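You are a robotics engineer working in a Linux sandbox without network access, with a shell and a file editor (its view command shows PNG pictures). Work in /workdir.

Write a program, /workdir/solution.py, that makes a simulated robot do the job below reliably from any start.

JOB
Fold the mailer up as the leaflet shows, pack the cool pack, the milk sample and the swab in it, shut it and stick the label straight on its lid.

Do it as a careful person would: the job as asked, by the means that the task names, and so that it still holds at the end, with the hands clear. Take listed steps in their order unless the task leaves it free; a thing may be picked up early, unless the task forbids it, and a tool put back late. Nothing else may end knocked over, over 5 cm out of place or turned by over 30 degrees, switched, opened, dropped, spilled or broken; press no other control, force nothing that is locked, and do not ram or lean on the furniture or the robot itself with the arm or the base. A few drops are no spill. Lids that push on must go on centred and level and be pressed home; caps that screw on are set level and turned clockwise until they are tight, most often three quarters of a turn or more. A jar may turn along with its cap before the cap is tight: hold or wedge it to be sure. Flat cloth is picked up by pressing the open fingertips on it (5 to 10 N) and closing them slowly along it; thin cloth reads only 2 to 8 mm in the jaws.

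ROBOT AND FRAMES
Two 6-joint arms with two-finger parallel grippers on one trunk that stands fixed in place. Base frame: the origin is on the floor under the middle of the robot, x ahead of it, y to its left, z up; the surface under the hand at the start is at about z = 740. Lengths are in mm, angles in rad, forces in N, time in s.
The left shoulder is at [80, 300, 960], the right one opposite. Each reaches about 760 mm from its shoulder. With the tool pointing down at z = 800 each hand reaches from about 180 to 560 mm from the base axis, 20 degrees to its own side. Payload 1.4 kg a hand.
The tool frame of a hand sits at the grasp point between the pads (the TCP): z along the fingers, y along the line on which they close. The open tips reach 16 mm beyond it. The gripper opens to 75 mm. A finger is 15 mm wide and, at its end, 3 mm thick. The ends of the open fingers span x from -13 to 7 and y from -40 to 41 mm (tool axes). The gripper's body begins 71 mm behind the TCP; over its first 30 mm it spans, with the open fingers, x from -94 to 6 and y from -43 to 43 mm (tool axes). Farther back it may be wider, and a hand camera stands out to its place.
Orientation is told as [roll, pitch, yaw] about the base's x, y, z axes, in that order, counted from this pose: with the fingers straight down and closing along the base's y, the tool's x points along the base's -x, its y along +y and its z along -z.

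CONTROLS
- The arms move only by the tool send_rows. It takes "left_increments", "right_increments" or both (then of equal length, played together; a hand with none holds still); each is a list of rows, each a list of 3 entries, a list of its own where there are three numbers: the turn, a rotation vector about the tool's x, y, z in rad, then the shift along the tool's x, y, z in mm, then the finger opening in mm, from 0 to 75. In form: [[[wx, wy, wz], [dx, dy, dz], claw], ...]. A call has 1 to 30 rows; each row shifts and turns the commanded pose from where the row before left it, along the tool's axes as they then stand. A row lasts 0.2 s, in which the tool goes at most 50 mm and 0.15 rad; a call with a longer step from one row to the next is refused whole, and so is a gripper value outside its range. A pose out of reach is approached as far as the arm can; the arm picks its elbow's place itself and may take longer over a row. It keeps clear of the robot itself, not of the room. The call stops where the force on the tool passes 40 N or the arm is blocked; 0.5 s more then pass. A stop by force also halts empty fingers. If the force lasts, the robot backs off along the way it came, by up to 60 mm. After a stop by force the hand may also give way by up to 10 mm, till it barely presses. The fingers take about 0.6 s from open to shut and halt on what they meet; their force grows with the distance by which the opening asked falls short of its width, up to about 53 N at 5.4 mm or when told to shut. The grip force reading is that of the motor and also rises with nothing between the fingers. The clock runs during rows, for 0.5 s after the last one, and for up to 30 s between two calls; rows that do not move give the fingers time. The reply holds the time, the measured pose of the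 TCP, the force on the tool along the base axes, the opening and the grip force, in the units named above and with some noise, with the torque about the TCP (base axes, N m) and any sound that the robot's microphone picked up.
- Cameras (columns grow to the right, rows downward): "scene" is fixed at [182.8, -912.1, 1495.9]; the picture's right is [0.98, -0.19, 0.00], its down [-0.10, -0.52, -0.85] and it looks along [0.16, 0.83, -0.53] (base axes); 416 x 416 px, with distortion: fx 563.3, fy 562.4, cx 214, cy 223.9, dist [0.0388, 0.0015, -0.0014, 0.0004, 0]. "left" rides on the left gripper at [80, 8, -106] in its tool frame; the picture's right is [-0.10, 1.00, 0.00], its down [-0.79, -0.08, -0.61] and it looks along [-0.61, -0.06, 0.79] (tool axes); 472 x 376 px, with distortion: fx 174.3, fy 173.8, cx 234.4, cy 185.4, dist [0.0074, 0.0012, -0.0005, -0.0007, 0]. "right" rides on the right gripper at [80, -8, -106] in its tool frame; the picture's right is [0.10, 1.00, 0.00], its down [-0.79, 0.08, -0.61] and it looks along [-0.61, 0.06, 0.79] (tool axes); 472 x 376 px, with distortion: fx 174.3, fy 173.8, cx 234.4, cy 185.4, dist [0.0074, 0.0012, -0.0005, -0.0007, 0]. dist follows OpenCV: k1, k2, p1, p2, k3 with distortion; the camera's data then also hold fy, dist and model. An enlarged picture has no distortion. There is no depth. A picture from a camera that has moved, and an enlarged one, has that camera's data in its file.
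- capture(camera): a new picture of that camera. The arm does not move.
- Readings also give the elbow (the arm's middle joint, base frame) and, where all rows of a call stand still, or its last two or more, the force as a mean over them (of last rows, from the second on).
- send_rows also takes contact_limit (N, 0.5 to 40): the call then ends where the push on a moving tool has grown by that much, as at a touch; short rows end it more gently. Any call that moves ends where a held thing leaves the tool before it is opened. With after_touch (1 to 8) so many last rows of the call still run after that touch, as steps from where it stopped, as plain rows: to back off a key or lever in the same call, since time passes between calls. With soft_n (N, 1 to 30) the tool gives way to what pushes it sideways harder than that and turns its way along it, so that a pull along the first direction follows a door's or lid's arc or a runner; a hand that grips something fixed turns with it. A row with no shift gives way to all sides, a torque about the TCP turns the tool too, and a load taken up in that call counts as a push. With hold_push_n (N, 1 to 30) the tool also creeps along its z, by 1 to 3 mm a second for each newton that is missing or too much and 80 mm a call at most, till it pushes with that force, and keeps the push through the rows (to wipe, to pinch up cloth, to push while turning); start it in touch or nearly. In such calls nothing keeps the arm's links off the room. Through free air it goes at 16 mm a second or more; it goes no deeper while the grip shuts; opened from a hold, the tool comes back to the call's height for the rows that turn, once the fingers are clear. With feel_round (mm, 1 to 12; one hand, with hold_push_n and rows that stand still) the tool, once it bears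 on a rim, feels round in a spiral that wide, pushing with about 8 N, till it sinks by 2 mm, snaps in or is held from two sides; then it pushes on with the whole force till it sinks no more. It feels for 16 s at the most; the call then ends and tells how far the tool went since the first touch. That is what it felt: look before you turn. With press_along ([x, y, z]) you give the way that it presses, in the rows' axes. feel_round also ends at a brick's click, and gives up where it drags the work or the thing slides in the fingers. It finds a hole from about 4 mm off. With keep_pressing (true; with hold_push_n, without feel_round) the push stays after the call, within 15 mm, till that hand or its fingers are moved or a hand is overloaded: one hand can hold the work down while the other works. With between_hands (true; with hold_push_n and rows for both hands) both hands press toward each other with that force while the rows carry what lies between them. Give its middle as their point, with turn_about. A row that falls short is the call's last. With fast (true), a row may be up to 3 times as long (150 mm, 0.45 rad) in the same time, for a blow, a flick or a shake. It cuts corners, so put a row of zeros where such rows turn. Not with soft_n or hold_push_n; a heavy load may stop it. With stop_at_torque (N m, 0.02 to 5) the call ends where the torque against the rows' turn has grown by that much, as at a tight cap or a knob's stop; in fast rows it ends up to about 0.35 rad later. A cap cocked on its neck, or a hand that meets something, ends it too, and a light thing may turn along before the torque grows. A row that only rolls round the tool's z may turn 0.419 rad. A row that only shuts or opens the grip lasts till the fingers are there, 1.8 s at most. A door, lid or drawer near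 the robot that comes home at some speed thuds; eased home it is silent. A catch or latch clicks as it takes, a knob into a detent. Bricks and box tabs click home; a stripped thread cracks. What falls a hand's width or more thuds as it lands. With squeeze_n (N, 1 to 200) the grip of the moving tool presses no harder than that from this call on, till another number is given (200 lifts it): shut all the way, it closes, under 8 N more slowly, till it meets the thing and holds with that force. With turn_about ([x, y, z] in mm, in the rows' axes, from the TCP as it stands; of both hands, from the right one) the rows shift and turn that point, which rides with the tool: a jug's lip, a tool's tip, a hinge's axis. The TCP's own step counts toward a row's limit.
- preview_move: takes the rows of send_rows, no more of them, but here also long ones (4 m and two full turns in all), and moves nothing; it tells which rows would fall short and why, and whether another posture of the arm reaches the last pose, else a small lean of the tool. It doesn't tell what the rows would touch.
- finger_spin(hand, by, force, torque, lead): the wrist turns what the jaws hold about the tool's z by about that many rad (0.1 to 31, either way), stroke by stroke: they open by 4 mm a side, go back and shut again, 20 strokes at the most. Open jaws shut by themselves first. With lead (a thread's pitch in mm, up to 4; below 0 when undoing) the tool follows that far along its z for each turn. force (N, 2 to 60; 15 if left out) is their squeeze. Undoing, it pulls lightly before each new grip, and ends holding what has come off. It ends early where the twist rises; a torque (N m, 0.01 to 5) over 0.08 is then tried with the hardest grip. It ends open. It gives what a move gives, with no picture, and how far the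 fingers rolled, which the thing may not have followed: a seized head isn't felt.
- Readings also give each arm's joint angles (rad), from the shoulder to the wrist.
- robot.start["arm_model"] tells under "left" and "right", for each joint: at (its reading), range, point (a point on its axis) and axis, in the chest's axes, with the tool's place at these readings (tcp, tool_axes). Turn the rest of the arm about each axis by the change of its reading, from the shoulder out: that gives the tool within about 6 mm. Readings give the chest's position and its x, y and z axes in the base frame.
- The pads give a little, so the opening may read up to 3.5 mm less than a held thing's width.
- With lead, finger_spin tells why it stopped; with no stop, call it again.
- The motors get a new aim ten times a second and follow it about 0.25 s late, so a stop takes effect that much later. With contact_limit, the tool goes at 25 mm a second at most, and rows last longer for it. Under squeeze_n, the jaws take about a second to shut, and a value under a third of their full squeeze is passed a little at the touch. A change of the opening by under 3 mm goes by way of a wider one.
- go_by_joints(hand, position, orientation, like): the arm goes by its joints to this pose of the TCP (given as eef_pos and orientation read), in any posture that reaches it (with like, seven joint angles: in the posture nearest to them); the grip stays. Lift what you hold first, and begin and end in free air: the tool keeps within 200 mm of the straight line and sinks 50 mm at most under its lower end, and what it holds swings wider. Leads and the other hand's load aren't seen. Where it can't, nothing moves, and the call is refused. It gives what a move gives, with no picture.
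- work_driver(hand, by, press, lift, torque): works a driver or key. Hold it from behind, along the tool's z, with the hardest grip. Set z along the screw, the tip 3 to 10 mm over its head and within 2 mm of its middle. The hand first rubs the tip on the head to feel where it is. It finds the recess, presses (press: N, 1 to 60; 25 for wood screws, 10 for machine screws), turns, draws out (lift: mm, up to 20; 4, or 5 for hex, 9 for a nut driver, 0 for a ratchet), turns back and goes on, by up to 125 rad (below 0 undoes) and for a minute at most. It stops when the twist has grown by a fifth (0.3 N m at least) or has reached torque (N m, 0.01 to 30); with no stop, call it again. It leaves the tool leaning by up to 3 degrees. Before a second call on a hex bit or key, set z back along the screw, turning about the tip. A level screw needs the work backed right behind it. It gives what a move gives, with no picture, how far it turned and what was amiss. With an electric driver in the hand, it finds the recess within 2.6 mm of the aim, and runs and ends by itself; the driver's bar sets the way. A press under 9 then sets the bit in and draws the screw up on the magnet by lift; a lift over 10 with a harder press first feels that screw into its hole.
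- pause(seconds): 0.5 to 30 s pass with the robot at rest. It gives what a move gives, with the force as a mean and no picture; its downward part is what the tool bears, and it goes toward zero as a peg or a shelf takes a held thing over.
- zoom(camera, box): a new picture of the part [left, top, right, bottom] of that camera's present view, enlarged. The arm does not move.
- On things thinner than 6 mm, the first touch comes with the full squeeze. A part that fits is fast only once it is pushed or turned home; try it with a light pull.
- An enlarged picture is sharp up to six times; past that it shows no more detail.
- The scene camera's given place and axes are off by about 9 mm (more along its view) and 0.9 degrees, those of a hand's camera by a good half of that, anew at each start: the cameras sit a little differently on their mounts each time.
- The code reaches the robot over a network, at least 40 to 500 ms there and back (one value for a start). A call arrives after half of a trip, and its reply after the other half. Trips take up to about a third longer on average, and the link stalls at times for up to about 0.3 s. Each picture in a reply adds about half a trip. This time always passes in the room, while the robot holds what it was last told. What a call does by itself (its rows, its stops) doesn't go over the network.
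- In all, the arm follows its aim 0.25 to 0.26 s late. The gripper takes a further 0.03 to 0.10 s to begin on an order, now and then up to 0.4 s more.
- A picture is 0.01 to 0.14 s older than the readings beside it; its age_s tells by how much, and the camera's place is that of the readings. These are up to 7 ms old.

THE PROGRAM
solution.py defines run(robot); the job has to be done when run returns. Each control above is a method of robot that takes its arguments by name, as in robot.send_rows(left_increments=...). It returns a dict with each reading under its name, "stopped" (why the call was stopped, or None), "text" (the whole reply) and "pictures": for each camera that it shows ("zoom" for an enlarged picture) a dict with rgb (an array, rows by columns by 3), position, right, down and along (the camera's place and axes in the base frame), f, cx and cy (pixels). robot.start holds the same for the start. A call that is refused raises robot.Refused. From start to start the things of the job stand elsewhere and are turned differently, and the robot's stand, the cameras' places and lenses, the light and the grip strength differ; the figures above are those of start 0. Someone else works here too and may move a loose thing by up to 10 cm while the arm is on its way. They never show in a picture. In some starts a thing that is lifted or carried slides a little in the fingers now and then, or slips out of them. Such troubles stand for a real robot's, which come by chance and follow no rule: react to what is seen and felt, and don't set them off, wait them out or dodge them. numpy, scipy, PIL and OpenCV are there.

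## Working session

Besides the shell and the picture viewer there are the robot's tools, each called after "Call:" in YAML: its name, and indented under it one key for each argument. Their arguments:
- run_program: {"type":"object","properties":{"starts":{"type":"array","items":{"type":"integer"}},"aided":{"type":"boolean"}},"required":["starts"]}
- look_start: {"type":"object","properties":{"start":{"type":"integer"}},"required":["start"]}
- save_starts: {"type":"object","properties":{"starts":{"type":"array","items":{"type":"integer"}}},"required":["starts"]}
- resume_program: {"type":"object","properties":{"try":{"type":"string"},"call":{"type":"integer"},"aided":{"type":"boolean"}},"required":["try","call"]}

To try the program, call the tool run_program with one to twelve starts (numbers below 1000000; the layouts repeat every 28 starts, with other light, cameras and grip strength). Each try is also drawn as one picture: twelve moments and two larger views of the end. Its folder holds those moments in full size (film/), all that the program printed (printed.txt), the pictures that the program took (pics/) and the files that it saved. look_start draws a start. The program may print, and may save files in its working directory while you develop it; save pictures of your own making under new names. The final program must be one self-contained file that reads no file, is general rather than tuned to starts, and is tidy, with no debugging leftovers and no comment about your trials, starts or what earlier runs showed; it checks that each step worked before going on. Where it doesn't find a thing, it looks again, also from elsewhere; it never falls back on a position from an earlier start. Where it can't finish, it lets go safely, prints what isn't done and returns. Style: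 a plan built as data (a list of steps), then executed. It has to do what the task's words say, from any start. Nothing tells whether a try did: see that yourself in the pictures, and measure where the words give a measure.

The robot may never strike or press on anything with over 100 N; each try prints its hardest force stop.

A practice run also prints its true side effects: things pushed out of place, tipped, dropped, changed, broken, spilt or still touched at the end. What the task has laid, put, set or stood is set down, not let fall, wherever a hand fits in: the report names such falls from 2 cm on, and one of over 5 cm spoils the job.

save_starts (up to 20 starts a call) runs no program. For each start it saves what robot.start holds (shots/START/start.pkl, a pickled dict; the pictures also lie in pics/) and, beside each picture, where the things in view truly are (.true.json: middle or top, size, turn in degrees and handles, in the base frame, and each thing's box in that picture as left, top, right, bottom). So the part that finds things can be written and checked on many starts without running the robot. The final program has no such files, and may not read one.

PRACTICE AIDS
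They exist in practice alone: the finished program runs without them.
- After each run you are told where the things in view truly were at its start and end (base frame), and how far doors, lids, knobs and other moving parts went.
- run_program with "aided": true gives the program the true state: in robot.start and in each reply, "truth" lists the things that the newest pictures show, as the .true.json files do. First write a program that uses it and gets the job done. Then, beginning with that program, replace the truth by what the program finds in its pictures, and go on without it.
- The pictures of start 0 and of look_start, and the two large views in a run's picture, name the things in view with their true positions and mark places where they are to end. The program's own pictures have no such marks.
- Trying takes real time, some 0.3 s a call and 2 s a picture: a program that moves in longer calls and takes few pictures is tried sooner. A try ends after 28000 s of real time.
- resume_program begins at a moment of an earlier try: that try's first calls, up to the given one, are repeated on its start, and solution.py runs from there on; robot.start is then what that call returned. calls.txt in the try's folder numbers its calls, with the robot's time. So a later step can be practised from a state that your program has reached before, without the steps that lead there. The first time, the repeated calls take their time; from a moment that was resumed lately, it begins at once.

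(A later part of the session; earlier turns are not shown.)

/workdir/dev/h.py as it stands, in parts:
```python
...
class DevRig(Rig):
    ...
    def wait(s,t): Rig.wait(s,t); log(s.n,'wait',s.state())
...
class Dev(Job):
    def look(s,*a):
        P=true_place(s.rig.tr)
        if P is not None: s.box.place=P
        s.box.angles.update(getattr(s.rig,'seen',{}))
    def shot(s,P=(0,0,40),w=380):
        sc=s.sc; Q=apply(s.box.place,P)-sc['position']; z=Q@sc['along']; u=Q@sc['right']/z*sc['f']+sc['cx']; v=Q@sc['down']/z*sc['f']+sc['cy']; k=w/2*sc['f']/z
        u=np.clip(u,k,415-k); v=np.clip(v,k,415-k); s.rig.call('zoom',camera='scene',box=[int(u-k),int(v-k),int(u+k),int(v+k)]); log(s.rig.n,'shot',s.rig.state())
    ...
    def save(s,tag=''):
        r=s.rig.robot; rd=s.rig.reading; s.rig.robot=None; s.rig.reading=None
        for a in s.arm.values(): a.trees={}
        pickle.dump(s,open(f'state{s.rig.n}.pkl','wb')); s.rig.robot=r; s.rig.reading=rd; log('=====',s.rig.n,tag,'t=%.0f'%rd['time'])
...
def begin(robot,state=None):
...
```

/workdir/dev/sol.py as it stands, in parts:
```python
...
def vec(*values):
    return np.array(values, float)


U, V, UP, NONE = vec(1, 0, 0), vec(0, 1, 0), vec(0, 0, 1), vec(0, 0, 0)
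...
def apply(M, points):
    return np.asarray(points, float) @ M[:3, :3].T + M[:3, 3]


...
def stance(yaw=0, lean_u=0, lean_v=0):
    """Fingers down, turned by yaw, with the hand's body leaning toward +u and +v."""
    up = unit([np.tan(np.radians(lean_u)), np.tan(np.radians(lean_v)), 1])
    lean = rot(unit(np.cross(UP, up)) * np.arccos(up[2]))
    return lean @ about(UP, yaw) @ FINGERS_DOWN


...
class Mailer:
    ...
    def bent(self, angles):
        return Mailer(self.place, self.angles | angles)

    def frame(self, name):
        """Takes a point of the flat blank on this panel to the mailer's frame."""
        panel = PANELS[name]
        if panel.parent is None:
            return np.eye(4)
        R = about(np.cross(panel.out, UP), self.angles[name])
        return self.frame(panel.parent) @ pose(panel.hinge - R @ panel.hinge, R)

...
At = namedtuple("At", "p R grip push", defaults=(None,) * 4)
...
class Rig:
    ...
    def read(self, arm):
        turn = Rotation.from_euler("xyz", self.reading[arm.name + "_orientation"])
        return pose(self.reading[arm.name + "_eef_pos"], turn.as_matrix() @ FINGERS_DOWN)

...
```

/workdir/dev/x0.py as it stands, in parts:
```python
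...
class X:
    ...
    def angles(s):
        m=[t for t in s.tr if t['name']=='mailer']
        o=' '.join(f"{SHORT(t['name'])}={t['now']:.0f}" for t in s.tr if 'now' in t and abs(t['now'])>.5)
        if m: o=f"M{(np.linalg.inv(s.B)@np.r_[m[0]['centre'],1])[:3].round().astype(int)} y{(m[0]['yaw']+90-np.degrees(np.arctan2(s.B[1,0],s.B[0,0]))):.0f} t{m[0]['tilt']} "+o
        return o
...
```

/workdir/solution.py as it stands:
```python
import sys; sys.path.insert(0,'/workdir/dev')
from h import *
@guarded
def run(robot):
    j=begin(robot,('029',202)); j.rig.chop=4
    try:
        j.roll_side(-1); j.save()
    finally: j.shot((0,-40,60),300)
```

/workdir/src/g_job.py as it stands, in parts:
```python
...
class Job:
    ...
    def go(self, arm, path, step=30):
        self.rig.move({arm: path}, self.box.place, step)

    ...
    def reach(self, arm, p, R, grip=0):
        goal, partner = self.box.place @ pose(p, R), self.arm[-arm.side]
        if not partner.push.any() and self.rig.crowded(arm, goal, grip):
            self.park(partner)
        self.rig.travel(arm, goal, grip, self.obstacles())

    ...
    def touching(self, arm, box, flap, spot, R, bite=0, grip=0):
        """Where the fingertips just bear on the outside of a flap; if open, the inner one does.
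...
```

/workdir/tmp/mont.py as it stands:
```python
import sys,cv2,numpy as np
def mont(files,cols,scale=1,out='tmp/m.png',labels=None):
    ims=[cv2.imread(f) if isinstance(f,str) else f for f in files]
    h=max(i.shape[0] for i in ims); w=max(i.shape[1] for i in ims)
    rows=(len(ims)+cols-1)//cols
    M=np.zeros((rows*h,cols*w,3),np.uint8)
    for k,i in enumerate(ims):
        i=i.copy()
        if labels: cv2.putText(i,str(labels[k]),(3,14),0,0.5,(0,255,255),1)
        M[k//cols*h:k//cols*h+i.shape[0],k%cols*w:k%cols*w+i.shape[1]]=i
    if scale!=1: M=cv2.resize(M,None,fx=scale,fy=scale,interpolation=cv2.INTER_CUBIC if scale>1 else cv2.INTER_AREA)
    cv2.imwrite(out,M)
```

```bash
cd /workdir; cat src/g_job.py; cat dev/h.py; cat dev/dry.py; cat tmp/v.py tmp/build.py
```

```text
# ---------------------------------------------------------------- the steps

class Job:
    def __init__(self, robot):
        self.rig = Rig(robot)
        self.left, self.right, self.arm = self.rig.left, self.rig.right, self.rig.arm
        self.box = None
        self.others = {}

    def obstacles(self):
        return np.vstack([self.box.points()] + list(self.others.values()))

    def where(self, arm):
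        return inverse(self.box.place) @ self.rig.tip(arm)

    def aimed(self, arm):
        return inverse(self.box.place) @ arm.aim

    def felt(self, arm):
        return self.rig.felt(arm) @ self.box.place[:3, :3]

    def go(self, arm, path, step=30):
        self.rig.move({arm: path}, self.box.place, step)

    def both(self, paths, step=30):
        self.rig.move(paths, self.box.place, step)

    def reach(self, arm, p, R, grip=0):
        goal, partner = self.box.place @ pose(p, R), self.arm[-arm.side]
        if not partner.push.any() and self.rig.crowded(arm, goal, grip):
            self.park(partner)
        self.rig.travel(arm, goal, grip, self.obstacles())

    def park(self, arm):
        self.rig.travel(arm, pose((330, 270 * arm.side, 930), stance()), arm.grip, self.obstacles())

    def press(self, arm, p, R, force):
        """Sets the shut fingertips on p and presses down."""
        self.reach(arm, p + 14 * UP, R)
        self.go(arm, [At(p), At(p - 2 * UP, push=-force * UP)], 6)

    def lift_off(self, arm, height=25):
        p = self.aimed(arm)[:3, 3]
        self.go(arm, [At(p + 2 * UP, push=NONE), At(p + height * UP)], 15)

    def settle(self, arm, p, along):
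        """Makes up for what the soft arm has fallen short of p along a direction."""
        for _ in range(2):
            short = (p - self.where(arm)[:3, 3]) @ along
            if short < 1:
                break
            self.go(arm, [At(self.aimed(arm)[:3, 3] + along * min(short, 8)), At()], 6)

    def prise(self, arm, holder, hinge, out, reach, R, heights, thrust):
        """Lifts an edge off the table: a finger thrusts against it and rises with it.

        Each lift leaves the edge a little higher, for a deeper bite at the next.
        """
        edge, weight = hinge + out * (reach + 2.5), holder.push @ self.box.place[:3, :3]

        def at(z, share=1.0):
            force = share * np.interp(z / reach, [0.3, 0.75], [thrust, thrust / 2.2])
            p = hinge + out * (np.sqrt(reach ** 2 - z ** 2) + 2.5 - 0.45 * force) + UP * z
            down = max(force * (z / reach - 0.2), 0) if z else 4.5
            return At(p, push=-out * force - UP * down), At(push=weight + 0.8 * force * out)

        def play(pairs, step):
            self.both(dict(zip((arm, holder), zip(*pairs))), step)

        self.reach(arm, edge + 6 * out + 14 * UP, R)
        heights, slips = list(heights), 0
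        while heights:
            self.go(arm, [At(edge + 6 * out + UP), At(edge + 5 * out, push=-6 * UP),
                          At(edge, push=-2 * out - 4.5 * UP)], 5)
            play([at(0)], 4)
            play([at(z) for z in spaced(0, heights[0], 3.5)[1:]], 8)
            if self.felt(arm) @ out < 0.45 * at(heights[0])[0].push @ out:
                top = heights.pop(0)
                play([at(z, z / top) for z in spaced(top, top / 2, 5)[1:]], 8)
            else:
                top, slips = heights[0], slips + 1
            play([(At(at(top / 2, 0)[0].p + 3 * out, push=NONE), At(push=weight)),
                  (At(edge + 7 * out + UP * top / 2), At())], 8)
            if slips > 5:
                raise Trouble("an edge would not come off the table")

    def touching(self, arm, box, flap, spot, R, bite=0, grip=0):
        """Where the fingertips just bear on the outside of a flap; if open, the inner one does.

        A flap that still slopes outward is pushed by its edge, which clings to the
        finger: the tips then keep bite below it.
        """
        panel, F = PANELS[flap], box.frame(flap)
        aside = panel.out * (grip / 2 + 1.25 if grip else 0)
        points = arm.fingers(grip, fine=True) @ R.T + aside
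        if bite and F[:3, :3] @ panel.out @ panel.out > 0:
            shift = (points[abs(points[:, 2] - bite) < 1.2] @ -panel.out).max()
            return apply(F, vec(*spot, 0) + panel.out * bite) - UP * bite + panel.out * shift + aside
        p = apply(F, (*spot, 0))
        points = apply(inverse(F), p + points[points @ panel.out < grip / 2] if grip else p + points)
        return p - F[:3, 2] * points[within(panel.outline, points), 2].max() + aside

    def bearing(self, arm, flap, angle, spot, R, rest=None, bite=0):
        """The waypoint that holds a flap at this angle against its crease."""
        panel, box = PANELS[flap], self.box.bent({flap: angle})
        F = box.frame(flap)[:3, :3]
        sprung = 0 if rest is None else np.clip(angle - rest + 4, 0, 10 + 0.36 * angle)
        force = CREASE_STIFFNESS * panel.crease * sprung / ((vec(*spot, 0) - panel.hinge) @ panel.out)
        push = force * F @ (UP - panel.out * (np.interp(angle, [30, 70, 90], [2, 1, 0]) if bite else 0))
        return At(self.touching(arm, box, flap, spot, R, bite) + push * (0.4, 0.4, 0.1), R, 0, push)

    def crease(self, arm, flap, spot, stance_at, peak, bite=0, dwell=6):
        """Pushes a flap round to peak, holds it there and lets it spring back."""
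        rest = self.box.angles[flap]

        def at(angle, loaded=True):
            return self.bearing(arm, flap, angle, spot, stance_at(angle), rest if loaded else None, bite)

        first = at(max(rest, 18) if bite else rest, False)
        back = PANELS[flap].out if bite and rest < 90 else -self.box.frame(flap)[:3, 2]
        self.reach(arm, first.p + 9 * back + UP * max(14 - first.p[2], 0), first.R)
        arc = spaced(max(rest, 18) if bite else rest, peak, 8)[1:]
        self.go(arm, [At(first.p + 9 * back), first] + [at(a) for a in arc] + [At()], 8)
        self.settle(arm, at(peak).p, unit(at(peak).push))
        self.rig.wait(dwell)
        self.go(arm, [at(a, False) for a in spaced(peak, peak * 0.55 - 12, 12)], 12)
        self.box.angles[flap] = 0.6 * peak

    def fold_front(self):
        self.press(self.left, vec(35, 38, 2.5), stance(-50, 0, 20), 25)
        self.prise(self.right, self.left, vec(-59, 35, 0), -U, 61, stance(90, -2), (17, 44), 14)
        self.look()

    def fold_front2(self):
        self.go(self.left, [At(push=-23 * UP - 4 * U)])
        self.crease(self.right, "front", (-106, -55), lambda a: stance(90, np.interp(a, [20, 50, 110, 140], [-3, -11, -11, -5]), -np.clip((a - 70) / 2.5, 0, 25)), 138, 14)
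        self.look()
        self.lift_off(self.left)

    def fold_front_ear(self, s):
        arm, holder = self.arm[s], self.arm[-s]
        self.press(holder, vec(30, -70 * s, 2.5), stance(20 * s, 0, -25 * s), 10)
        self.crease(arm, ("front ear", s), (-97, 128 * s), lambda a: stance(s * np.interp(a, [0, 140], [55, -45]), 0, 12 * s), 150)
        self.look()
        self.lift_off(arm, 50)
        self.lift_off(holder)

    def fold_back_ear(self, s):
        arm, holder, ear = self.arm[s], self.arm[-s], ("back ear", s)
        self.press(holder, vec(80, -15 * s, 2.5), stance(0, -10, -12 * s), 22)
        self.prise(arm, holder, vec(85, 87.6 * s, 0), V * s, 56, stance(0, 0, 3 * s), (16, 40), 10)
        self.look()
        self.crease(arm, ear, (85, 130.5 * s), lambda a: stance(0, -5, s * np.clip(a / 4, 3, 25)), 150, 13)
        self.look()
        self.lift_off(arm, 45)
        self.lift_off(holder)

    def prise_side(self, s):
        arm, holder = self.arm[s], self.arm[-s]
        self.press(holder, vec(0, -20 * s, 2.5), stance(0, 0, -10 * s), 22)
        self.prise(arm, holder, vec(0, 149.5 * s, 0), V * s, 70, stance(0, 0, 3 * s), (12, 30, 60), 10)
        self.look()
        self.lift_off(arm, 25)
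        self.lift_off(holder)

    def swing_back(self, s, start, end):
        """Turns the back wall up by one of its ears, gripped firmly."""
        arm, ear = self.arm[s], ("back ear", s)

        def at(angle):
            F = self.box.bent({ear: 90, "back": angle}).frame(ear)
            return At(apply(F, (95, 124 * s, CARD / 2)), stance(0, start - angle + 3 * s))

        first = at(start)
        self.reach(arm, first.p + 32 * UP, first.R, 36)
        self.go(arm, [first], 10)
        self.go(arm, [At(grip=0)] + [At()] * 3)
        if start:
            self.release(self.arm[-s])
        self.go(arm, [at(a) for a in spaced(start, end, 4)[1:]] + [At(push=-2 * UP)], 8)
        self.box.angles.update({ear: 90, "back": end})

    def release(self, arm, grip=24):
        """Opens the fingers and draws them back along themselves."""
        M = self.aimed(arm)
        self.go(arm, [At(grip=grip, push=NONE), At(), At(), At(M[:3, 3] - 40 * M[:3, 2] + 10 * UP)], 12)

    def raise_back(self):
        self.swing_back(-1, 0, 45)
        self.swing_back(1, 45, 90)
        self.go(self.left, [At(push=-6 * UP), At()])

    def roll_side(self, s):
        arm, strip = self.arm[s], [("outer", s), ("top", s), ("inner", s)]
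        rest = [self.box.angles[name] for name in strip]
        edge = apply(self.box.frame(strip[2]), (0, 219.5 * s, 0))
        bite = min(edge[2] - 2, 19)
        # outer wall, wall top, inner wall, gap left outside the outer wall, the hand's lean
        keys = [(*rest, 0, -5), (6, 30, 22, 0, -10), (25, 36, 30, 0, -18), (50, 38, 34, 0, -26),
                (75, 38, 36, 0, -32), (88, 38, 38, 0, -32), (88, 50, 50, 20, -32),
                (88, 65, 65, 8, -32), (90, 78, 78, 2, -32)]

        def at(outer, top, inner, gap, lean):
            box, R = self.box.bent(dict(zip(strip, (outer, top, inner)))), stance(0, lean, 3 * s * (outer < 80))
            spot = (-8, (219.5 - bite) * s)
            room = 91 + gap - s * apply(box.frame(strip[2]), (*spot, 0))[1]
            grip = np.clip(room * min(1, (top - 38) / 6), 0, 72) if top > 38 and outer > 80 else 0
            push = -s * V * np.interp(outer, [0, 5, 25, 80], [1.5, 2.5, 1.3, 1]) * (top < 45)
            return At(self.touching(arm, box, strip[2], spot, R, bite, grip) + 0.4 * push, R, grip, push)

        path = [at(*key) for a, b in zip(keys, keys[1:]) for key in np.linspace(a, b, 5)[:-1]] + [at(*keys[-1])]
        self.reach(arm, path[0].p + 10 * s * V + 14 * UP, path[0].R)
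        self.go(arm, [At(path[0].p + 10 * s * V)] + path, 8)
        self.go(arm, [At(vec(-8, 86.9 * s, 20), grip=11), At(grip=6), At(), At()], 5)


import sys,os,pickle,re,traceback,inspect
sys.path.insert(0,'/workdir/dev')
from sol import *
import sol
np.set_printoptions(precision=1,suppress=True,linewidth=200)
NAMES={'mailer front wall':'front','mailer back wall':'back','mailer lid':'lid','mailer tuck flap':'tuck'}
for n,s in(('left',1),('right',-1)):
    for a,b in(('front ear','front ear'),('back ear','back ear'),('lid wing','wing'),('outer wall','outer'),('wall top','top'),('inner wall','inner')): NAMES[f'mailer {n} {a}']=(b,s)
def short(k): return k if isinstance(k,str) else 'lr'[k[1]<0]+''.join(w[0] for w in k[0].split())
LOG=open('log.txt','w')
def log(*a): print(re.sub(r'\[ ','[',re.sub(' +',' ',' '.join(map(str,a)))).replace('. ',' ').replace('.]',']'),file=LOG,flush=True)
def true_place(tr):
    loc={'floor':(0,0)}; A=[];B=[]
    for t in tr:
        k=NAMES.get(t['name'])
        if k and PANELS[k].parent=='floor': A.append(PANELS[k].hinge[:2]); B.append(t['pivot'][:2])
        if t['name']=='mailer': m=t
    if len(A)<2: return None
    A=np.array(A);B=np.array(B,float); a=A-A.mean(0); b=B-B.mean(0); th=np.arctan2((a[:,0]*b[:,1]-a[:,1]*b[:,0]).sum(),(a*b).sum())
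    return on_table(*(B.mean(0)-rot([0,0,th])[:2,:2]@A.mean(0)),np.degrees(th))
class DevRig(Rig):
    n=0; job=None; tr=[]; ang={}; quiet=False
    def call(s,name,**k):
        r=Rig.call(s,name,**k); s.n+=1
        if r.get('truth'):
            s.tr=r['truth']; s.seen={NAMES[t['name']]:t['now'] for t in s.tr if t['name'] in NAMES}; s.ang={**s.ang,**s.seen}
        if name!='preview_move':
            ex=[l for l in r['text'].split('\n') if not l.startswith(('left_','right_','time','chest','stops so far','left joints','right joints'))]
            if ex and 'time' in r: log('   !!',ex)
        return r
    def state(s):
        o=' '.join(f'{short(k)}={v:.0f}' for k,v in getattr(s,'seen',{}).items() if abs(v-getattr(s,'shown',{}).get(k,0))>.7)
        s.shown={**getattr(s,'shown',{}),**{k:v for k,v in getattr(s,'seen',{}).items() if abs(v-getattr(s,'shown',{}).get(k,0))>.7}}
        m=[t for t in s.tr if t['name']=='mailer']; P=true_place(s.tr)
        if P is not None and s.job.box:
            D=inverse(s.job.box.place)@P
            if norm(D[:2,3])>1.5 or abs(heading(D))>1: o=f'M{D[:2,3].round()}y{heading(D):.0f} '+o
        if m and m[0]['tilt']: o=f"t{m[0]['tilt']} "+o
        return o
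    chop=0
    def move(s,paths,*a,**k):
        n=max(map(len,paths.values()))
        if s.chop and n>s.chop and not any(f.function=='travel' for f in inspect.stack()[1:3]):
            for i in range(0,n,s.chop): s.move({h:p[i:i+s.chop] or [At()] for h,p in paths.items()},*a,**k)
            return
        tag=[f.function for f in inspect.stack()[1:7] if f.function not in('go','both','move','play')][0]
        try: Rig.move(s,paths,*a,**k)
        finally:
            j=s.job; st=s.state()
            if j.box and (tag not in('travel','lift_off') or st): log(s.n,tag,*[f"{a.name[0]}{j.where(a)[:3,3].round()}e{(j.where(a)-j.aimed(a))[:3,3].round()}F{j.felt(a).round()}"+(f"g{s.width(a)}" if a.grip>0 or s.width(a)>.3 else '') for a in paths],'|',st)
    def wait(s,t): Rig.wait(s,t); log(s.n,'wait',s.state())
sol.Rig=DevRig
class Dev(Job):
    def look(s,*a):
        P=true_place(s.rig.tr)
        if P is not None: s.box.place=P
        s.box.angles.update(getattr(s.rig,'seen',{}))
    def shot(s,P=(0,0,40),w=380):
        sc=s.sc; Q=apply(s.box.place,P)-sc['position']; z=Q@sc['along']; u=Q@sc['right']/z*sc['f']+sc['cx']; v=Q@sc['down']/z*sc['f']+sc['cy']; k=w/2*sc['f']/z
        u=np.clip(u,k,415-k); v=np.clip(v,k,415-k); s.rig.call('zoom',camera='scene',box=[int(u-k),int(v-k),int(u+k),int(v+k)]); log(s.rig.n,'shot',s.rig.state())
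    def snap(s,c): s.rig.call('capture',camera=c); log(s.rig.n,'snap',s.rig.state())
    def save(s,tag=''):
        r=s.rig.robot; rd=s.rig.reading; s.rig.robot=None; s.rig.reading=None
        for a in s.arm.values(): a.trees={}
        pickle.dump(s,open(f'state{s.rig.n}.pkl','wb')); s.rig.robot=r; s.rig.reading=rd; log('=====',s.rig.n,tag,'t=%.0f'%rd['time'])
    def drag(j,goal):
        G=inverse(j.box.place)@goal; P={a:vec(0,110*s,2.5) for s,a in j.arm.items()}; O={a:stance(0,0,10*s) for s,a in j.arm.items()}
        for a in P: j.press(a,P[a]+2*UP,O[a],6)
        j.both({a:[At(P[a],push=unit(apply(G,P[a])-P[a])*4-6*UP),At(apply(G,P[a]),G[:3,:3]@O[a]),At(push=NONE),At(apply(G,P[a])+30*UP)] for a in P},8); j.look()
def begin(robot,state=None):
    if state:
        import glob
        j=pickle.load(open(glob.glob(f'/workdir/runs/{state[0]}*/state{state[1]}.pkl')[0],'rb')); j.rig.robot=robot; j.rig.reading=robot.start; return j
    j=Dev(robot); j.rig.job=j; j.rig.tr=robot.start['truth']; j.box=Mailer(true_place(j.rig.tr)); j.sc={k:v for k,v in robot.start['pictures']['scene'].items() if k!='rgb'}
    K={10:(320,-18),12:(355,21),19:(331,-69),22:(349,-43)}; st=min(K,key=lambda k:norm(j.box.place[:2,3]-K[k]))
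    C=pickle.load(open('/workdir/dev/calib.pkl','rb')); j.start=st
    for a in j.arm.values(): a.faults=C[st,a.name][0]; j.rig.take_stock(a)
    return j
def guarded(f):
    def run(robot):
        try: f(robot)
        except Exception: log(''.join(traceback.format_exc().splitlines(True)[-1:])+' < '.join(f'{f.name}:{f.lineno}' for f in traceback.extract_tb(sys.exc_info()[2])[::-1]))
    return run
"""dry run of solution.py on an ideal robot: reach and clearances"""
import sys,os,runpy; os.chdir('/workdir/tmp'); sys.path.insert(0,'/workdir/dev')
from h import *
import h
class Fake:
    class Refused(Exception): pass
    start={'time':0}
    def rd(s):
        r={'time':0,'stopped':None,'text':'','pictures':{}}
        for a in s.j.arm.values():
            M=a.command(a.aim,NONE); r[a.name+'_eef_pos']=M[:3,3]; r[a.name+'_orientation']=Rotation.from_matrix(M[:3,:3]@FINGERS_DOWN).as_euler('xyz'); r[a.name+'_gripper_width']=a.grip
        return r
    def __getattr__(s,n): return lambda **k:s.rd()
F=Fake(); b0=h.begin
def begin(robot,state=None):
    j=b0(robot,state); F.j=j; j.rig.reading=F.rd(); j.rig.chop=0; return j
h.begin=begin
def play(s,states,options,p0=Rig.play):
    j=s.job; tag=[f.function for f in inspect.stack()[1:8] if f.function not in('go','both','move')][0]; out=[]
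    for a,row in states.items():
        b=j.arm[-a.side]; m=[]
        for i,(sent,tip,g,_) in enumerate(row):
            bt,bg=(states[b][i][1:3] if b in states else (b.aim,b.grip)); q=a.joints(sent)
            P=j.box.points(); loc=apply(inverse(tip),P); far=P[np.linalg.norm(loc,axis=1)>45]
            m.append((a.gap(tip,g,b.outline(bt,bg)),a.link_gap(tip,b.links(bt)),a.gap(tip,g,far),np.degrees(min((q-JOINT_LOW).min(),(JOINT_HIGH-q).min())),apply(tip,a.body)[:,2].min()-740))
        m=np.min(m,0)
        if m[0]<15 or m[1]<15 or (m[2]<8) or m[3]<3 or m[4]<15: print(tag,a.name,'hand,link,box,joint,table',m.round(),'at',(inverse(j.box.place)@row[-1][1])[:3,3].round())
    p0(s,states,options)
DevRig.play=play; DevRig.chop=property(lambda s:0,lambda s,v:None); Dev.save=lambda s,*a:print('--'); Dev.shot=Dev.snap=lambda *a:None
def look(s,*a):
    for k in s.box.angles:
        if s.box.angles[k]<1 and getattr(s,'last',None) and k in s.last: s.box.angles[k]=s.last[k]
Dev.look=look; pr=Job.prise
def prise(s,arm,holder,hinge,*a):
    sg=int(np.sign(hinge[1])); s.last={'front':19} if hinge[0]<0 else {('back ear',sg):19} if hinge[0]>50 else {('outer',sg):3,('top',sg):11,('inner',sg):11}
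    return pr(s,arm,holder,hinge,*a)
Dev.prise=prise; Dev.felt=lambda s,a:a.push@s.box.place[:3,:3]
runpy.run_path('/workdir/solution.py')['run'](F); print(open('log.txt').read().splitlines()[-2:])
import sys,glob,os; sys.path.insert(0,'/workdir/tmp')
from mont import *
d=sorted(glob.glob('/workdir/runs/*'))[-1] if len(sys.argv)<2 or sys.argv[1]=='-' else glob.glob('/workdir/runs/'+sys.argv[1])[0]
print(d)
if os.path.exists(d+'/log.txt'): print(open(d+'/log.txt').read())
f=[x for x in sorted(glob.glob(d+'/pics/*.png')) if not os.path.basename(x).startswith('000')]
if len(sys.argv)>2: f=eval('f['+sys.argv[2]+']')
if f: mont(f[-12:],4 if len(f)>6 else 3 if len(f)>4 else 2,1,'/workdir/tmp/m1.png',[os.path.basename(x) for x in f[-12:]])
import glob
s=''.join(open(f).read() for f in sorted(glob.glob('/workdir/src/*.py')))
open('/workdir/dev/sol.py','w').write(s.rstrip()+'\n')
```

```bash
cd /workdir; python tmp/v.py -; ls runs/030_start22 runs/030_start22/pics runs/030_start22/film; ls start0/pics; ls tmp
```

```text
/workdir/runs/030_start22
206 roll_side r[-10 -209 26]e[-2 2 0]F[0 2 0] | ri=9 rt=20 ro=5
207 roll_side r[-11 -175 64]e[-3 1 0]F[1 2 -0] | M[-1 2]y-1 lbe=90 ri=17 rt=40 ro=15
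208 roll_side r[-11 -133 88]e[-3 -1 0]F[1 2 -2] | M[-1 2]y-1 ri=15 rt=50 ro=35
209 roll_side r[-8 -90 97]e[0 -0 1]F[1 1 -2] | M[-1 2]y-1 rt=55 rfe=79 ro=61
210 roll_side r[-7 -53 92]e[1 4 2]F[1 0 -4] | M[-1 2]y-1 ri=14 rt=53 rfe=88 ro=84
211 roll_side r[-7 -65 77]e[1 9 2]F[1 -1 -1]g56.2 | M[-1 2]y-1 ri=18 rt=67 rfe=91 ro=86
212 roll_side r[-6 -69 56]e[2 7 3]F[1 -1 -3]g58.5 | M[-1 2]y-1 ri=52 rt=57 rfe=88
213 roll_side r[-4 -73 39]e[4 2 6]F[4 1 -11]g37.6 | M[-0 2]y-1 ri=90 rt=45 ro=90 rfe=93
214 roll_side r[-3 -77 34]e[5 1 9]F[7 2 -18]g30.1 | M[-1 2]y-1 ri=107 rt=38 rfe=92
215 roll_side r[-2 -86 30]e[6 1 10]F[8 2 -22]g10.4 | M[-0 2]y-0 ri=124 rt=51 rfe=90
===== 215 t=391
216 shot M[-0 2]y-0 

runs/030_start22:
calls.txt
film
film.png
log.txt
pics
printed.txt
solution.py
state215.pkl

runs/030_start22/film:
00_247s.png
01_261s.png
02_276s.png
03_276s.png
04_292s.png
05_308s.png
06_325s.png
07_342s.png
08_360s.png
09_360s.png
10_381s.png
11_391s.png

runs/030_start22/pics:
262_zoom.json
262_zoom.png
000_left.json
000_left.png
000_right.json
000_right.png
000_scene.json
000_scene.png
a.py
b.py
blank.png
bound.pkl
build.py
c.py
cal.pkl
d.py
e.py
k.py
lay.py
layouts.pkl
log.txt
m1.png
m2.png
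mont.py
v.py
```

View /workdir/start0/pics/000_scene.png

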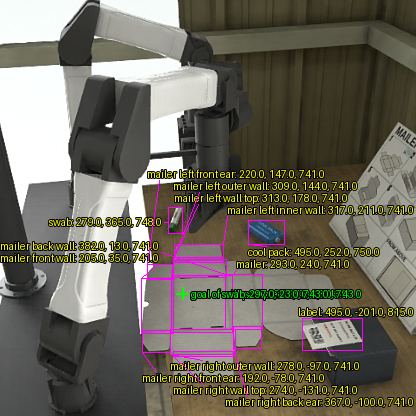

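View /workdir/runs/030_start22/pics/262_zoom.png

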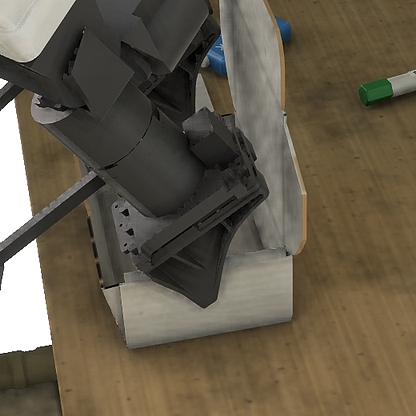

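```bash
cd /workdir; cat dev/vis0.py dev/cal0.py; cat runs/008*/solution.py | head -80; cat tmp/mont.py
```

```text
from base0 import *
from scipy.ndimage import map_coordinates, gaussian_filter
class Cam:
    def __init__(s,p):
        R=np.array([p['right'],p['down'],p['along']]).T; u,_,vt=np.linalg.svd(R)
        s.M=T(u@vt,p['position']); s.f=np.array([p['f'],p.get('fy',p['f'])]); s.c=np.array([p['cx'],p['cy']]); s.d=p.get('dist',np.zeros(5)); s.rgb=p['rgb']
    def project(s,P,M=None):
        M=s.M if M is None else M
        Q=(P-M[:3,3])@M[:3,:3]; z=np.maximum(Q[...,2],1.); x=Q[...,0]/z; y=Q[...,1]/z; r=np.minimum(x*x+y*y,4)
        k1,k2,p1,p2,k3=s.d; k=1+r*(k1+r*(k2+r*k3))
        return np.stack([x*k+2*p1*x*y+p2*(r+2*x*x),y*k+p1*(r+2*y*y)+2*p2*x*y],-1)*s.f+s.c
HALF=[(-109,0),(-110.5,5.5),(-114.5,9.5),(-120,11),(-120,88.5),(-118,88.5),(-116,119),(-101.5,143.5),(-66,143.5),(-62,139.5),(-61,139.5),(-61,152.5),(-57,152.5),(-54,219.5),(54,219.5),(57,152.5),(61,152.5),(61,139.5),(62,139.5),(66,143.5),(101.5,143.5),(116,119),(118,88.5),(122,88.5),(122,81),(124.5,81),(126.5,90),(131,99),(141,110),(156,122),(175,132.5),(213.5,132.5),(231,81),(238.5,81),(238.5,76),(273,76),(281,74.5),(288,70),(292.5,63),(294,55),(294,0)]
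OUT=np.array(HALF+[(u,-v) for u,v in HALF[-2:0:-1]],float)
def samples(poly,step=6,minlen=7):
    P=[];D=[]
    for a,b in zip(poly,np.roll(poly,-1,0)):
        L=np.linalg.norm(b-a)
        if L<minlen: continue
        n=max(1,int(L/step))
        for t in (np.arange(n)+.5)/n: P.append(a+t*(b-a)); D.append((b-a)/L)
    return np.array(P),np.array(D)
def delta(x): return T(rv(x[:3]),x[3:6])
def truth_pose(things):
    loc={'mailer':(0,0),'mailer front wall':(-59,0),'mailer back wall':(59,0),'mailer lid':(120,0),'mailer tuck flap':(235,0)}
    for n,s in(('left',1),('right',-1)):
        loc.update({f'mailer {n} outer wall':(0,90.6*s),f'mailer {n} wall top':(0,151.3*s),f'mailer {n} inner wall':(0,158.8*s),f'mailer {n} front ear':(-89.7,87.6*s),f'mailer {n} back ear':(89.7,87.6*s)})
    A=np.array([loc[t['name']] for t in things if t['name'] in loc]); B=np.array([t.get('pivot',t.get('centre'))[:2] for t in things if t['name'] in loc])
    a=A-A.mean(0); b=B-B.mean(0); th=np.arctan2((a[:,0]*b[:,1]-a[:,1]*b[:,0]).sum(),(a*b).sum())
    R=rv([0,0,th]); return T(R,np.r_[B.mean(0)-R[:2,:2]@A.mean(0),740])
def fit_cam(cam,B,M0=None,dbg=None,prior=(0.1,20)):
    p,d=samples(OUT); P=np.c_[p,np.full(len(p),2.8)]@B[:3,:3].T+B[:3,3]; N=np.c_[-d[:,1],d[:,0],0*d[:,0]]@B[:3,:3].T; D=np.c_[d,0*d[:,0]]@B[:3,:3].T
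    rgb=cam.rgb.astype('f4'); F=np.log(rgb[...,2]+15); H,W=F.shape; sc=cam.f[0]/174
    M=cam.M.copy() if M0 is None else M0.copy()
    wood=gaussian_filter((rgb[...,0]-rgb[...,2])/(rgb[...,0]+rgb[...,2]+10),1)
    def at(F,q): return map_coordinates(F,[q[...,1],q[...,0]],order=1,mode='nearest')
    def ins(q): return (q[...,0]>2)&(q[...,0]<W-3)&(q[...,1]>2)&(q[...,1]<H-3)
    if M0 is None:
        G=gaussian_filter(F,1.5*sc); best=(-1,)
        for rz in np.arange(-.08,.081,.02):
            M1=M@delta([0,0,rz,0,0,0]); q=cam.project(P,M1); n=cam.project(P+N,M1)-q; t=cam.project(P+D,M1)-q
            nn=np.c_[-t[:,1],t[:,0]]; nn*=np.sign((nn*n).sum(1))[:,None]/np.linalg.norm(nn,axis=1)[:,None]
            for rx in np.arange(-.12,.121,.015):
              for ry in np.arange(-.12,.121,.015):
                M2=M@delta([rx,ry,rz,0,0,0]); q=cam.project(P[::2],M2); a=q+nn[::2]*3*sc
                s=(np.clip(at(G,q-nn[::2]*3*sc)-at(G,a),-.3,.6)*ins(q)*(at(wood,a)>.15)).sum()
                if s>best[0]: best=(s,M2)
        M=best[1]
    for rng in [8,6,4,3,2,2]:
        G=gaussian_filter(F,max(.6,rng*sc/5))
        q=cam.project(P,M); n=cam.project(P+N,M)-q; t=cam.project(P+D,M)-q
        nn=np.c_[-t[:,1],t[:,0]]; nn*=np.sign((nn*n).sum(1))[:,None]/np.linalg.norm(nn,axis=1)[:,None]
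        s=np.arange(-rng*sc,rng*sc+.01,.25); Q=q[:,None]+s[None,:,None]*nn[:,None]
        g=at(G,Q-.75*nn[:,None])-at(G,Q+.75*nn[:,None]); k=g.argmax(1); i=np.arange(len(k)); e=Q[i,k]
        ok=ins(e)&(k>0)&(k<len(s)-1)&(at(F,e-3*nn)-at(F,e+3*nn)>.25)&(at(wood,e+4*nn)-at(wood,e-4*nn)>.08)&(((P-M[:3,3])@M[:3,2])>20)
        if ok.sum()<15: return None
        for it in range(3):
            f=lambda M:((cam.project(P[ok],M)-e[ok])*nn[ok]).sum(1)
            r=f(M); J=np.array([(f(M@delta(np.eye(6)[j]*1e-3))-r)/1e-3 for j in range(6)]).T
            w=1/(1+(r/(rng*sc/4))**2); A=J.T@(J*w[:,None])+np.diag([1/prior[0]**2]*3+[1/prior[1]**2]*3)
            M=M@delta(-np.linalg.solve(A,J.T@(w*r)))
    if dbg is not None:
        im=cv2.resize(cam.rgb[:,:,::-1],None,fx=2,fy=2,interpolation=cv2.INTER_CUBIC)
        for a,o in zip(cam.project(P,M),ok):
            if abs(a).max()<2000: cv2.circle(im,tuple(np.round(a*2+.5).astype(int)),1,(0,255,0) if o else (0,0,255),-1)
        dbg.append(im)
    return M,ok.sum(),np.sqrt(np.median(r**2))*1.48,A,(ok,r)
def tips(cam):
    """tool pose of camera as given"""
from vis0 import *
from scipy.optimize import least_squares
def grav(h,q):
    M,P,A=chain(h,q)
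    ms=[(1,(P[1]+P[2])/2,1.2),(2,(P[2]+P[3])/2,.9),(3,(P[3]+P[4])/2,.45),(4,P[4]+M[:3,2]*20,.4),(5,P[4]+M[:3,2]*90,.6)]
    return np.array([sum(((c-P[j])[0]*A[j][1]-(c-P[j])[1]*A[j][0])*9.81e-3*m for k,c,m in ms if k>=j) for j in range(6)])
def true_tool(h,q,x,g=None):
    g=grav(h,q) if g is None else g
    S=T(np.eye(3),[300,0,800])
    return S@delta(x[18:24])@np.linalg.inv(S)@chain(h,q+x[:6]+x[12:18]*g)[0]
def find_tips(p):
    g=p['rgb'].astype('f4').mean(2); g=gaussian_filter(g,.7); H,W=g.shape; out=[]
    card=np.median(g[:60])
    m=(g<card*.68).astype('u1'); m=cv2.morphologyEx(m,cv2.MORPH_OPEN,np.ones((5,5),'u1'))
    n,lab,st,_=cv2.connectedComponentsWithStats(m)
    for lo,hi in((0,W//2),(W//2,W)):
        l=lab[:,lo:hi]; k=np.bincount(l[l>0]).argmax(); ys,xs=np.nonzero(l==k); y0=ys.min(); x0=xs[ys<y0+5].mean()+lo
        out.append((x0,y0-.5))
    return np.array(out)
SIG=np.r_[[.05]*6,[.007]*3,[4,4,8],[.001,.002,.003,.008,.005,.001],[.005]*3,[8]*3]
MEAN=np.zeros(24); MEAN[13]=.001; MEAN[15]=.011
TIP=np.array([4.6,39.75,15.5])
def calibrate(h,L,X,zp,w,tip=TIP,tw=.7):
    G=[grav(h,l[0]) for l in L]; zc=Cam(zp); uv=find_tips(zp)
    P=np.array([tip*[1,-1,1],tip])+np.array([[0,-1,0],[0,1,0]])*(w-75)/2
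    def res(y):
        x=MEAN+y*SIG; o=[]; Xc=X@delta(x[6:12])
        for l,g in zip(L,G):
            E=np.linalg.inv(l[2])@true_tool(h,l[0],x,g)@Xc
            o.append(np.r_[logR(E[:3,:3])/.003,E[:3,3]/.9])
        return np.r_[np.ravel(o),y,((zc.project(P,Xc)-uv)/tw).ravel()]
    f=least_squares(res,np.zeros(24),loss='soft_l1')
    x=MEAN+f.x*SIG
    return x,X@delta(x[6:12]),f,zc,uv
import sys,os,pickle; sys.path.insert(0,'/workdir/dev')
from vis0 import *
def run(robot):
    r=robot.start; cmd={h:pose(r,h) for h in('left','right')}
    log=[]; last=[r]; B=truth_pose(r['truth'])
    def go(h,B,g=75,v=40,still=1,**k):
        R=rows(cmd[h],B,g,v,.14)+[[[0,0,0],[0,0,0],g]]*still
        for i in range(0,len(R),30):
            r=robot.send_rows(**{h+'_increments':R[i:i+30]},**k)
        cmd[h]=B; last[0]=r
        print(h[0],r['time'],r['stopped'],B[:3,3].round(1),*err(B,pose(r,h)),r[h+'_ft_force'])
        return r
    for h,o in(('left','right'),('right','left')):
        go(o,T(rpy(0,0,0),[280,420*SIDE[o],960]))
        go(h,T(rpy(0,0,-.5*SIDE[h]),B[:3,3]+[-10,0,60]))
        log.append((h,robot.zoom(camera=h,box=[154,115,314,242]),last[0]))
    if abs(B[0,3]-320)<2:
        h='right'; R=cmd[h][:3,:3]; p=B[:3,3]
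        print(robot.preview_move(right_increments=[[[0,0,0],[0,0,5],0]])['text'])
        go(h,T(R,p+[0,0,50]),0)
        for d in [1,2,3,4,5,6,5,4,3,2,1,0,-1,-2]: go(h,T(R,p+[d,0,50]),0)
        r=go(h,T(R,p+[0,0,0]),0,v=2.5,still=0,contact_limit=4); print(r['text'])
        cmd[h]=pose(r,h); p0=cmd[h][:3,3].copy(); R=cmd[h][:3,:3]
        for d in [0,-2,-4,-6,-8,-4,0,4,20,40,20]: go(h,T(R,p0+[0,0,d]),0)
    pickle.dump((B,robot.start,log),open('log.pkl','wb'))
import sys,os,pickle; sys.path.insert(0,'/workdir/dev')
from vis0 import *
def run(robot):
    r=robot.start; cmd={h:pose(r,h) for h in('left','right')}
    log=[]; last=[r]; B=truth_pose(r['truth'])
    def go(h,B,g=75,v=40,still=1,**k):
        R=rows(cmd[h],B,g,v,.14)+[[[0,0,0],[0,0,0],g]]*still
        for i in range(0,len(R),30):
            r=robot.send_rows(**{h+'_increments':R[i:i+30]},**k)
        cmd[h]=B; last[0]=r
        print(h[0],r['time'],r['stopped'],B[:3,3].round(1),*err(B,pose(r,h)),r[h+'_ft_force'])
        return r
    for h,o in(('left','right'),('right','left')):
        go(o,T(rpy(0,0,0),[280,420*SIDE[o],960]))
        go(h,T(rpy(0,0,-.5*SIDE[h]),B[:3,3]+[-10,0,60]))
        log.append((h,robot.zoom(camera=h,box=[154,115,314,242]),last[0]))
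    if abs(B[0,3]-320)<2:
        h='right'; R=cmd[h][:3,:3]; p=B[:3,3]
        print(robot.preview_move(right_increments=[[[0,0,0],[0,0,5],0]])['text'])
        go(h,T(R,p+[0,0,50]),0)
        for d in [1,2,3,4,5,6,5,4,3,2,1,0,-1,-2]: go(h,T(R,p+[d,0,50]),0)
        r=go(h,T(R,p+[0,0,0]),0,v=2.5,still=0,contact_limit=4); print(r['text'])
        cmd[h]=pose(r,h); p0=cmd[h][:3,3].copy(); R=cmd[h][:3,:3]
        for d in [0,-2,-4,-6,-8,-4,0,4,20,40,20]: go(h,T(R,p0+[0,0,d]),0)
    pickle.dump((B,robot.start,log),open('log.pkl','wb'))
import sys,os,pickle; sys.path.insert(0,'/workdir/dev')
from vis0 import *
def run(robot):
    r=robot.start; cmd={h:pose(r,h) for h in('left','right')}
    log=[]; last=[r]; B=truth_pose(r['truth'])
    def go(h,B,g=75,v=40,still=1,**k):
        R=rows(cmd[h],B,g,v,.14)+[[[0,0,0],[0,0,0],g]]*still
        for i in range(0,len(R),30):
            r=robot.send_rows(**{h+'_increments':R[i:i+30]},**k)
        cmd[h]=B; last[0]=r
        print(h[0],r['time'],r['stopped'],B[:3,3].round(1),*err(B,pose(r,h)),r[h+'_ft_force'])
        return r
    for h,o in(('left','right'),('right','left')):
        go(o,T(rpy(0,0,0),[280,420*SIDE[o],960]))
        go(h,T(rpy(0,0,-.5*SIDE[h]),B[:3,3]+[-10,0,60]))
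        log.append((h,robot.zoom(camera=h,box=[154,115,314,242]),last[0]))
    if abs(B[0,3]-320)<2:
        h='right'; R=cmd[h][:3,:3]; p=B[:3,3]
        print(robot.preview_move(right_increments=[[[0,0,0],[0,0,5],0]])['text'])
        go(h,T(R,p+[0,0,50]),0)
        for d in [1,2,3,4,5,6,5,4,3,2,1,0,-1,-2]: go(h,T(R,p+[d,0,50]),0)
        r=go(h,T(R,p+[0,0,0]),0,v=2.5,still=0,contact_limit=4); print(r['text'])
        cmd[h]=pose(r,h); p0=cmd[h][:3,3].copy(); R=cmd[h][:3,:3]
        for d in [0,-2,-4,-6,-8,-4,0,4,20,40,20]: go(h,T(R,p0+[0,0,d]),0)
    pickle.dump((B,robot.start,log),open('log.pkl','wb'))
import sys,os,pickle; sys.path.insert(0,'/workdir/dev')
from vis0 import *
def run(robot):
    r=robot.start; cmd={h:pose(r,h) for h in('left','right')}
    log=[]; last=[r]; B=truth_pose(r['truth'])
import sys,cv2,numpy as np
def mont(files,cols,scale=1,out='tmp/m.png',labels=None):
    ims=[cv2.imread(f) if isinstance(f,str) else f for f in files]
    h=max(i.shape[0] for i in ims); w=max(i.shape[1] for i in ims)
    rows=(len(ims)+cols-1)//cols
    M=np.zeros((rows*h,cols*w,3),np.uint8)
    for k,i in enumerate(ims):
        i=i.copy()
        if labels: cv2.putText(i,str(labels[k]),(3,14),0,0.5,(0,255,255),1)
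        M[k//cols*h:k//cols*h+i.shape[0],k%cols*w:k%cols*w+i.shape[1]]=i
    if scale!=1: M=cv2.resize(M,None,fx=scale,fy=scale,interpolation=cv2.INTER_CUBIC if scale>1 else cv2.INTER_AREA)
    cv2.imwrite(out,M)
```

```bash
cd /workdir; python - <<'E'
s=open('src/g_job.py').read()
i=s.index('    def roll_side(self, s):')
s=s[:i]+'''    def stroke(self, s, keys, grip_room=None):
        """Waypoints that push a side's strip through shapes, each with the finger's bite and lean."""
        arm, strip = self.arm[s], [("outer", s), ("top", s), ("inner", s)]

        def at(outer, top, inner, bite, grip, lean, across, down):
            box, R = self.box.bent(dict(zip(strip, (outer, top, inner)))), stance(0, lean)
            push = -s * V * across - UP * down
            p = self.touching(arm, box, strip[2], (-8, (219.5 - bite) * s), R, bite, grip)
            return At(p + push * (0.4, 0.4, 0.1), R, grip, push)

        return [at(*key) for a, b in zip(keys, keys[1:]) for key in np.linspace(a, b, 5)[:-1]] + [at(*keys[-1])]

    def stand_strip(self, s):
        arm, strip = self.arm[s], [("outer", s), ("top", s), ("inner", s)]
        rest = [self.box.angles[name] for name in strip]
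        bite = min(apply(self.box.frame(strip[2]), (0, 219.5 * s, 0))[2] - 2, 19)
        path = self.stroke(s, [(*rest, bite, 0, -5, 1.5, 0), (6, 30, 22, bite, 0, -10, 2.5, 0),
                               (25, 36, 30, bite, 0, -18, 1.3, 0), (50, 45, 28, bite, 0, -26, 1, 0),
                               (80, 52, 22, bite, 0, -32, 1, 1)])
        self.reach(arm, path[0].p + 10 * s * V + 14 * UP, path[0].R)
        self.go(arm, [At(path[0].p + 10 * s * V)] + path, 8)
        self.rig.wait(2)
        self.go(arm, [At(at.p + 6 * UP, push=NONE) for at in path[:9:-2]] + [At(path[10].p + 25 * s * V + 6 * UP)], 12)

    def roll_side(self, s):
        arm = self.arm[s]
        path = self.stroke(s, [(40, 28, 10, 33, 30, -26, 0, 0), (65, 42, 20, 33, 30, -30, 2, 0.5),
                               (88, 58, 30, 32, 34, -32, 3, 3), (90, 70, 50, 27, 40, -32, 2, 5),
                               (90, 78, 68, 21, 33, -32, 0, 6), (90, 86, 82, 14, 20, -32, 0, 8)])
        self.go(arm, [At(path[0].p + 10 * s * V, path[0].R, 30)] + path, 8)
        self.go(arm, [At(vec(-8, 86.9 * s, 9), grip=12), At(grip=8), At(), At()], 5)
'''
open('src/g_job.py','w').write(s)
E
python tmp/build.py
cat > solution.py <<'E'
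import sys; sys.path.insert(0,'/workdir/dev')
from h import *
@guarded
def run(robot):
    j=begin(robot,('029',202)); j.rig.chop=0
    try:
        j.stand_strip(-1); j.look(); j.save(); j.rig.chop=3
        j.roll_side(-1); j.save()
    finally: j.shot((0,-40,60),300)
E
python dev/dry.py
```

```text
stand_strip right hand,link,box,joint,table [26. 16.  1. 55. 69.] at [ -8. -59.  90.]
--
roll_side right hand,link,box,joint,table [11. 12.  1. 42. 58.] at [ -8. -82.  17.]
roll_side right hand,link,box,joint,table [26. 27.  3. 47. 50.] at [ -8. -87.   9.]
--
[" !! ['']", '212 roll_side r[-8 -87 9]e[0 0 0]F[0 0 -8]g8.0 | ']
```

Call:
resume_program:
  try: "029_start22"
  call: 202
  aided: true

```text
start 22: the program ran to its end; ended at 398 s after 14 calls; force stops 0; side effects: ms box left back ear is still touched; ms box right side is still touched; ms box right inner is still touched; picture: runs/031_start22/film.png
truly, at the start (base frame, mm): mailer middle [349.0, -43.0, 741.0], turned -87.0 degrees; cool pack middle [464.0, 271.0, 750.0], turned -148.0 degrees; mailer inside top [353.0, -42.0, 743.0], turned -87.0 degrees; milk sample middle [408.0, 379.0, 757.0], turned -151.0 degrees; swab middle [607.0, 174.0, 748.0], turned -168.0 degrees; label middle [401.0, -408.0, 815.0], turned -126.0 degrees; mailer left inner wall middle [339.0, 146.0, 741.0], turned to 0.0 degrees (shut 90.0, open 0.0); mailer front wall middle [260.0, -47.0, 741.0], turned to -0.0 degrees (shut 90.0, open 0.0); mailer left wall top middle [341.0, 113.0, 741.0], turned to 0.0 degrees (shut 90.0, open 0.0); mailer right front ear middle [267.0, -161.0, 741.0], turned to -0.0 degrees (shut 90.0, open 0.0); mailer left outer wall middle [343.0, 79.0, 741.0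], turned to -0.0 degrees (shut 90.0, open 0.0); mailer left front ear middle [255.0, 66.0, 741.0], turned to -0.0 degrees (shut 90.0, open 0.0); mailer left back ear middle [431.0, 76.0, 741.0], turned to 0.0 degrees (shut 90.0, open 0.0); mailer right outer wall middle [355.0, -164.0, 741.0], turned to -0.0 degrees (shut 90.0, open 0.0); mailer right wall top middle [357.0, -198.0, 741.0], turned to 0.0 degrees (shut 90.0, open 0.0); mailer back wall middle [439.0, -38.0, 741.0], turned to -0.0 degrees (shut 90.0, open 0.0)
truly, at the end (base frame, mm): mailer middle [365.0, 7.0, 741.0], turned -91.0 degrees; cool pack middle [464.0, 271.0, 750.0], turned -148.0 degrees; swab middle [607.0, 174.0, 748.0], turned -168.0 degrees; label middle [401.0, -408.0, 815.0], turned -126.0 degrees; mailer right wall top middle [364.0, -81.0, 805.0], turned to 45.0 degrees (shut 90.0, open 0.0); mailer right inner wall middle [364.0, -55.0, 788.0], turned to 83.3 degrees (shut 90.0, open 0.0); mailer left back ear middle [399.0, 94.0, 771.0], turned to 91.0 degrees (shut 90.0, open 0.0); mailer right outer wall middle [364.0, -83.0, 772.0], turned to 90.4 degrees (shut 90.0, open 0.0); mailer right front ear middle [323.0, -78.0, 776.0], turned to 94.0 degrees (shut 90.0, open 0.0); mailer left front ear middle [325.0, 102.0, 776.0], turned to 76.4 degrees (shut 90.0, open 0.0); mailer right back ear middle [396.0, -81.0, 771.0], turned to 90.0 degrees (shut 90.0, open 0.0); mailer left outer wall middle [367.0, 129.0, 742.0], turned to 0.1 degrees (shut 90.0, open 0.0); mailer left wall top middle [368.0, 163.0, 742.0], turned to 8.5 degrees (shut 90.0, open 0.0); mailer left lid wing middle [425.0, 108.0, 861.0], turned to 0.1 degrees (shut 90.0, open 0.0); mailer front wall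 middle [299.0, 8.0, 771.0], turned to 75.3 degrees (shut 90.0, open 0.0); mailer right lid wing middle [422.0, -96.0, 861.0], turned to 0.1 degrees (shut 90.0, open 0.0)
truly, parts that move: mailer left inner wall turns from 90 (shut) to 0 (open) degrees: 0 at the start, 0 to 0.7 on the way, 0.7 at the end; mailer front wall turns from 90 (shut) to 0 (open) degrees: -0 at the start, -0 to 75.3 on the way, 75.3 at the end; mailer left wall top turns from 90 (shut) to 0 (open) degrees: 0 at the start, 0 to 8.5 on the way, 8.5 at the end; mailer right front ear turns from 90 (shut) to 0 (open) degrees: -0 at the start, -0 to 98.8 on the way, 94 at the end; mailer left outer wall turns from 90 (shut) to 0 (open) degrees: -0 at the start, -0 to 0.1 on the way, 0.1 at the end; mailer left front ear turns from 90 (shut) to 0 (open) degrees: -0 at the start, -0 to 76.4 on the way, 76.4 at the end; mailer left back ear turns from 90 (shut) to 0 (open) degrees: 0 at the start, 0 to 91 on the way, 91 at the end; mailer right outer wall turns from 90 (shut) to 0 (open) degrees: -0 at the start, -0 to 90.5 on the way, 90.4 at the end
```

```bash
cd /workdir; python tmp/v.py -
```

```text
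/workdir/runs/031_start22
207 stand_strip r[-9 -57 92]e[-1 2 2]F[2 1 -4] | M[-0 2]y-1 ri=14 lbe=90 rt=54 rfe=87 ro=83
208 wait M[-0 2]y-1 
209 stand_strip r[-9 -156 96]e[-1 1 2]F[3 1 -6] | M[-1 2]y-1 ri=5 rt=29 ro=44 rfe=76
===== 209 t=384
210 roll_side r[-6 -163 83]e[2 -0 2]F[1 1 -4]g29.5 | ri=11 rt=47 ro=35
211 roll_side r[-7 -110 91]e[1 6 3]F[2 1 -5]g29.5 | ri=8 rt=40 ro=74 rfe=84
212 roll_side r[-9 -80 80]e[-1 4 1]F[2 2 -5]g33.0 | ri=13 rt=55 ro=90 rfe=97
213 roll_side r[-9 -70 63]e[-1 2 1]F[1 2 -6]g38.1 | ri=48 lbe=91 rfe=99 rbe=93
214 roll_side r[-9 -71 49]e[-1 2 3]F[4 2 -13]g38.7 | rt=46 ri=77 rfe=95
 !! ['right hand out of reach, approached as far as the arm can: row 1 (row 1: the arm would meet the other arm; short by 7.0 mm and 0.017 rad)']
215 roll_side r[-11 -71 47]e[0 0 0]F[0 0 0]g36.5 | rt=45 ri=83 rfe=94 rbe=90 front=75
216 shot 
sol.Trouble: a move ended early (out of reach)
play:434 < move:419 < move:47 < move:44 < go:530 < roll_side:729 < run:8 < run:81
```

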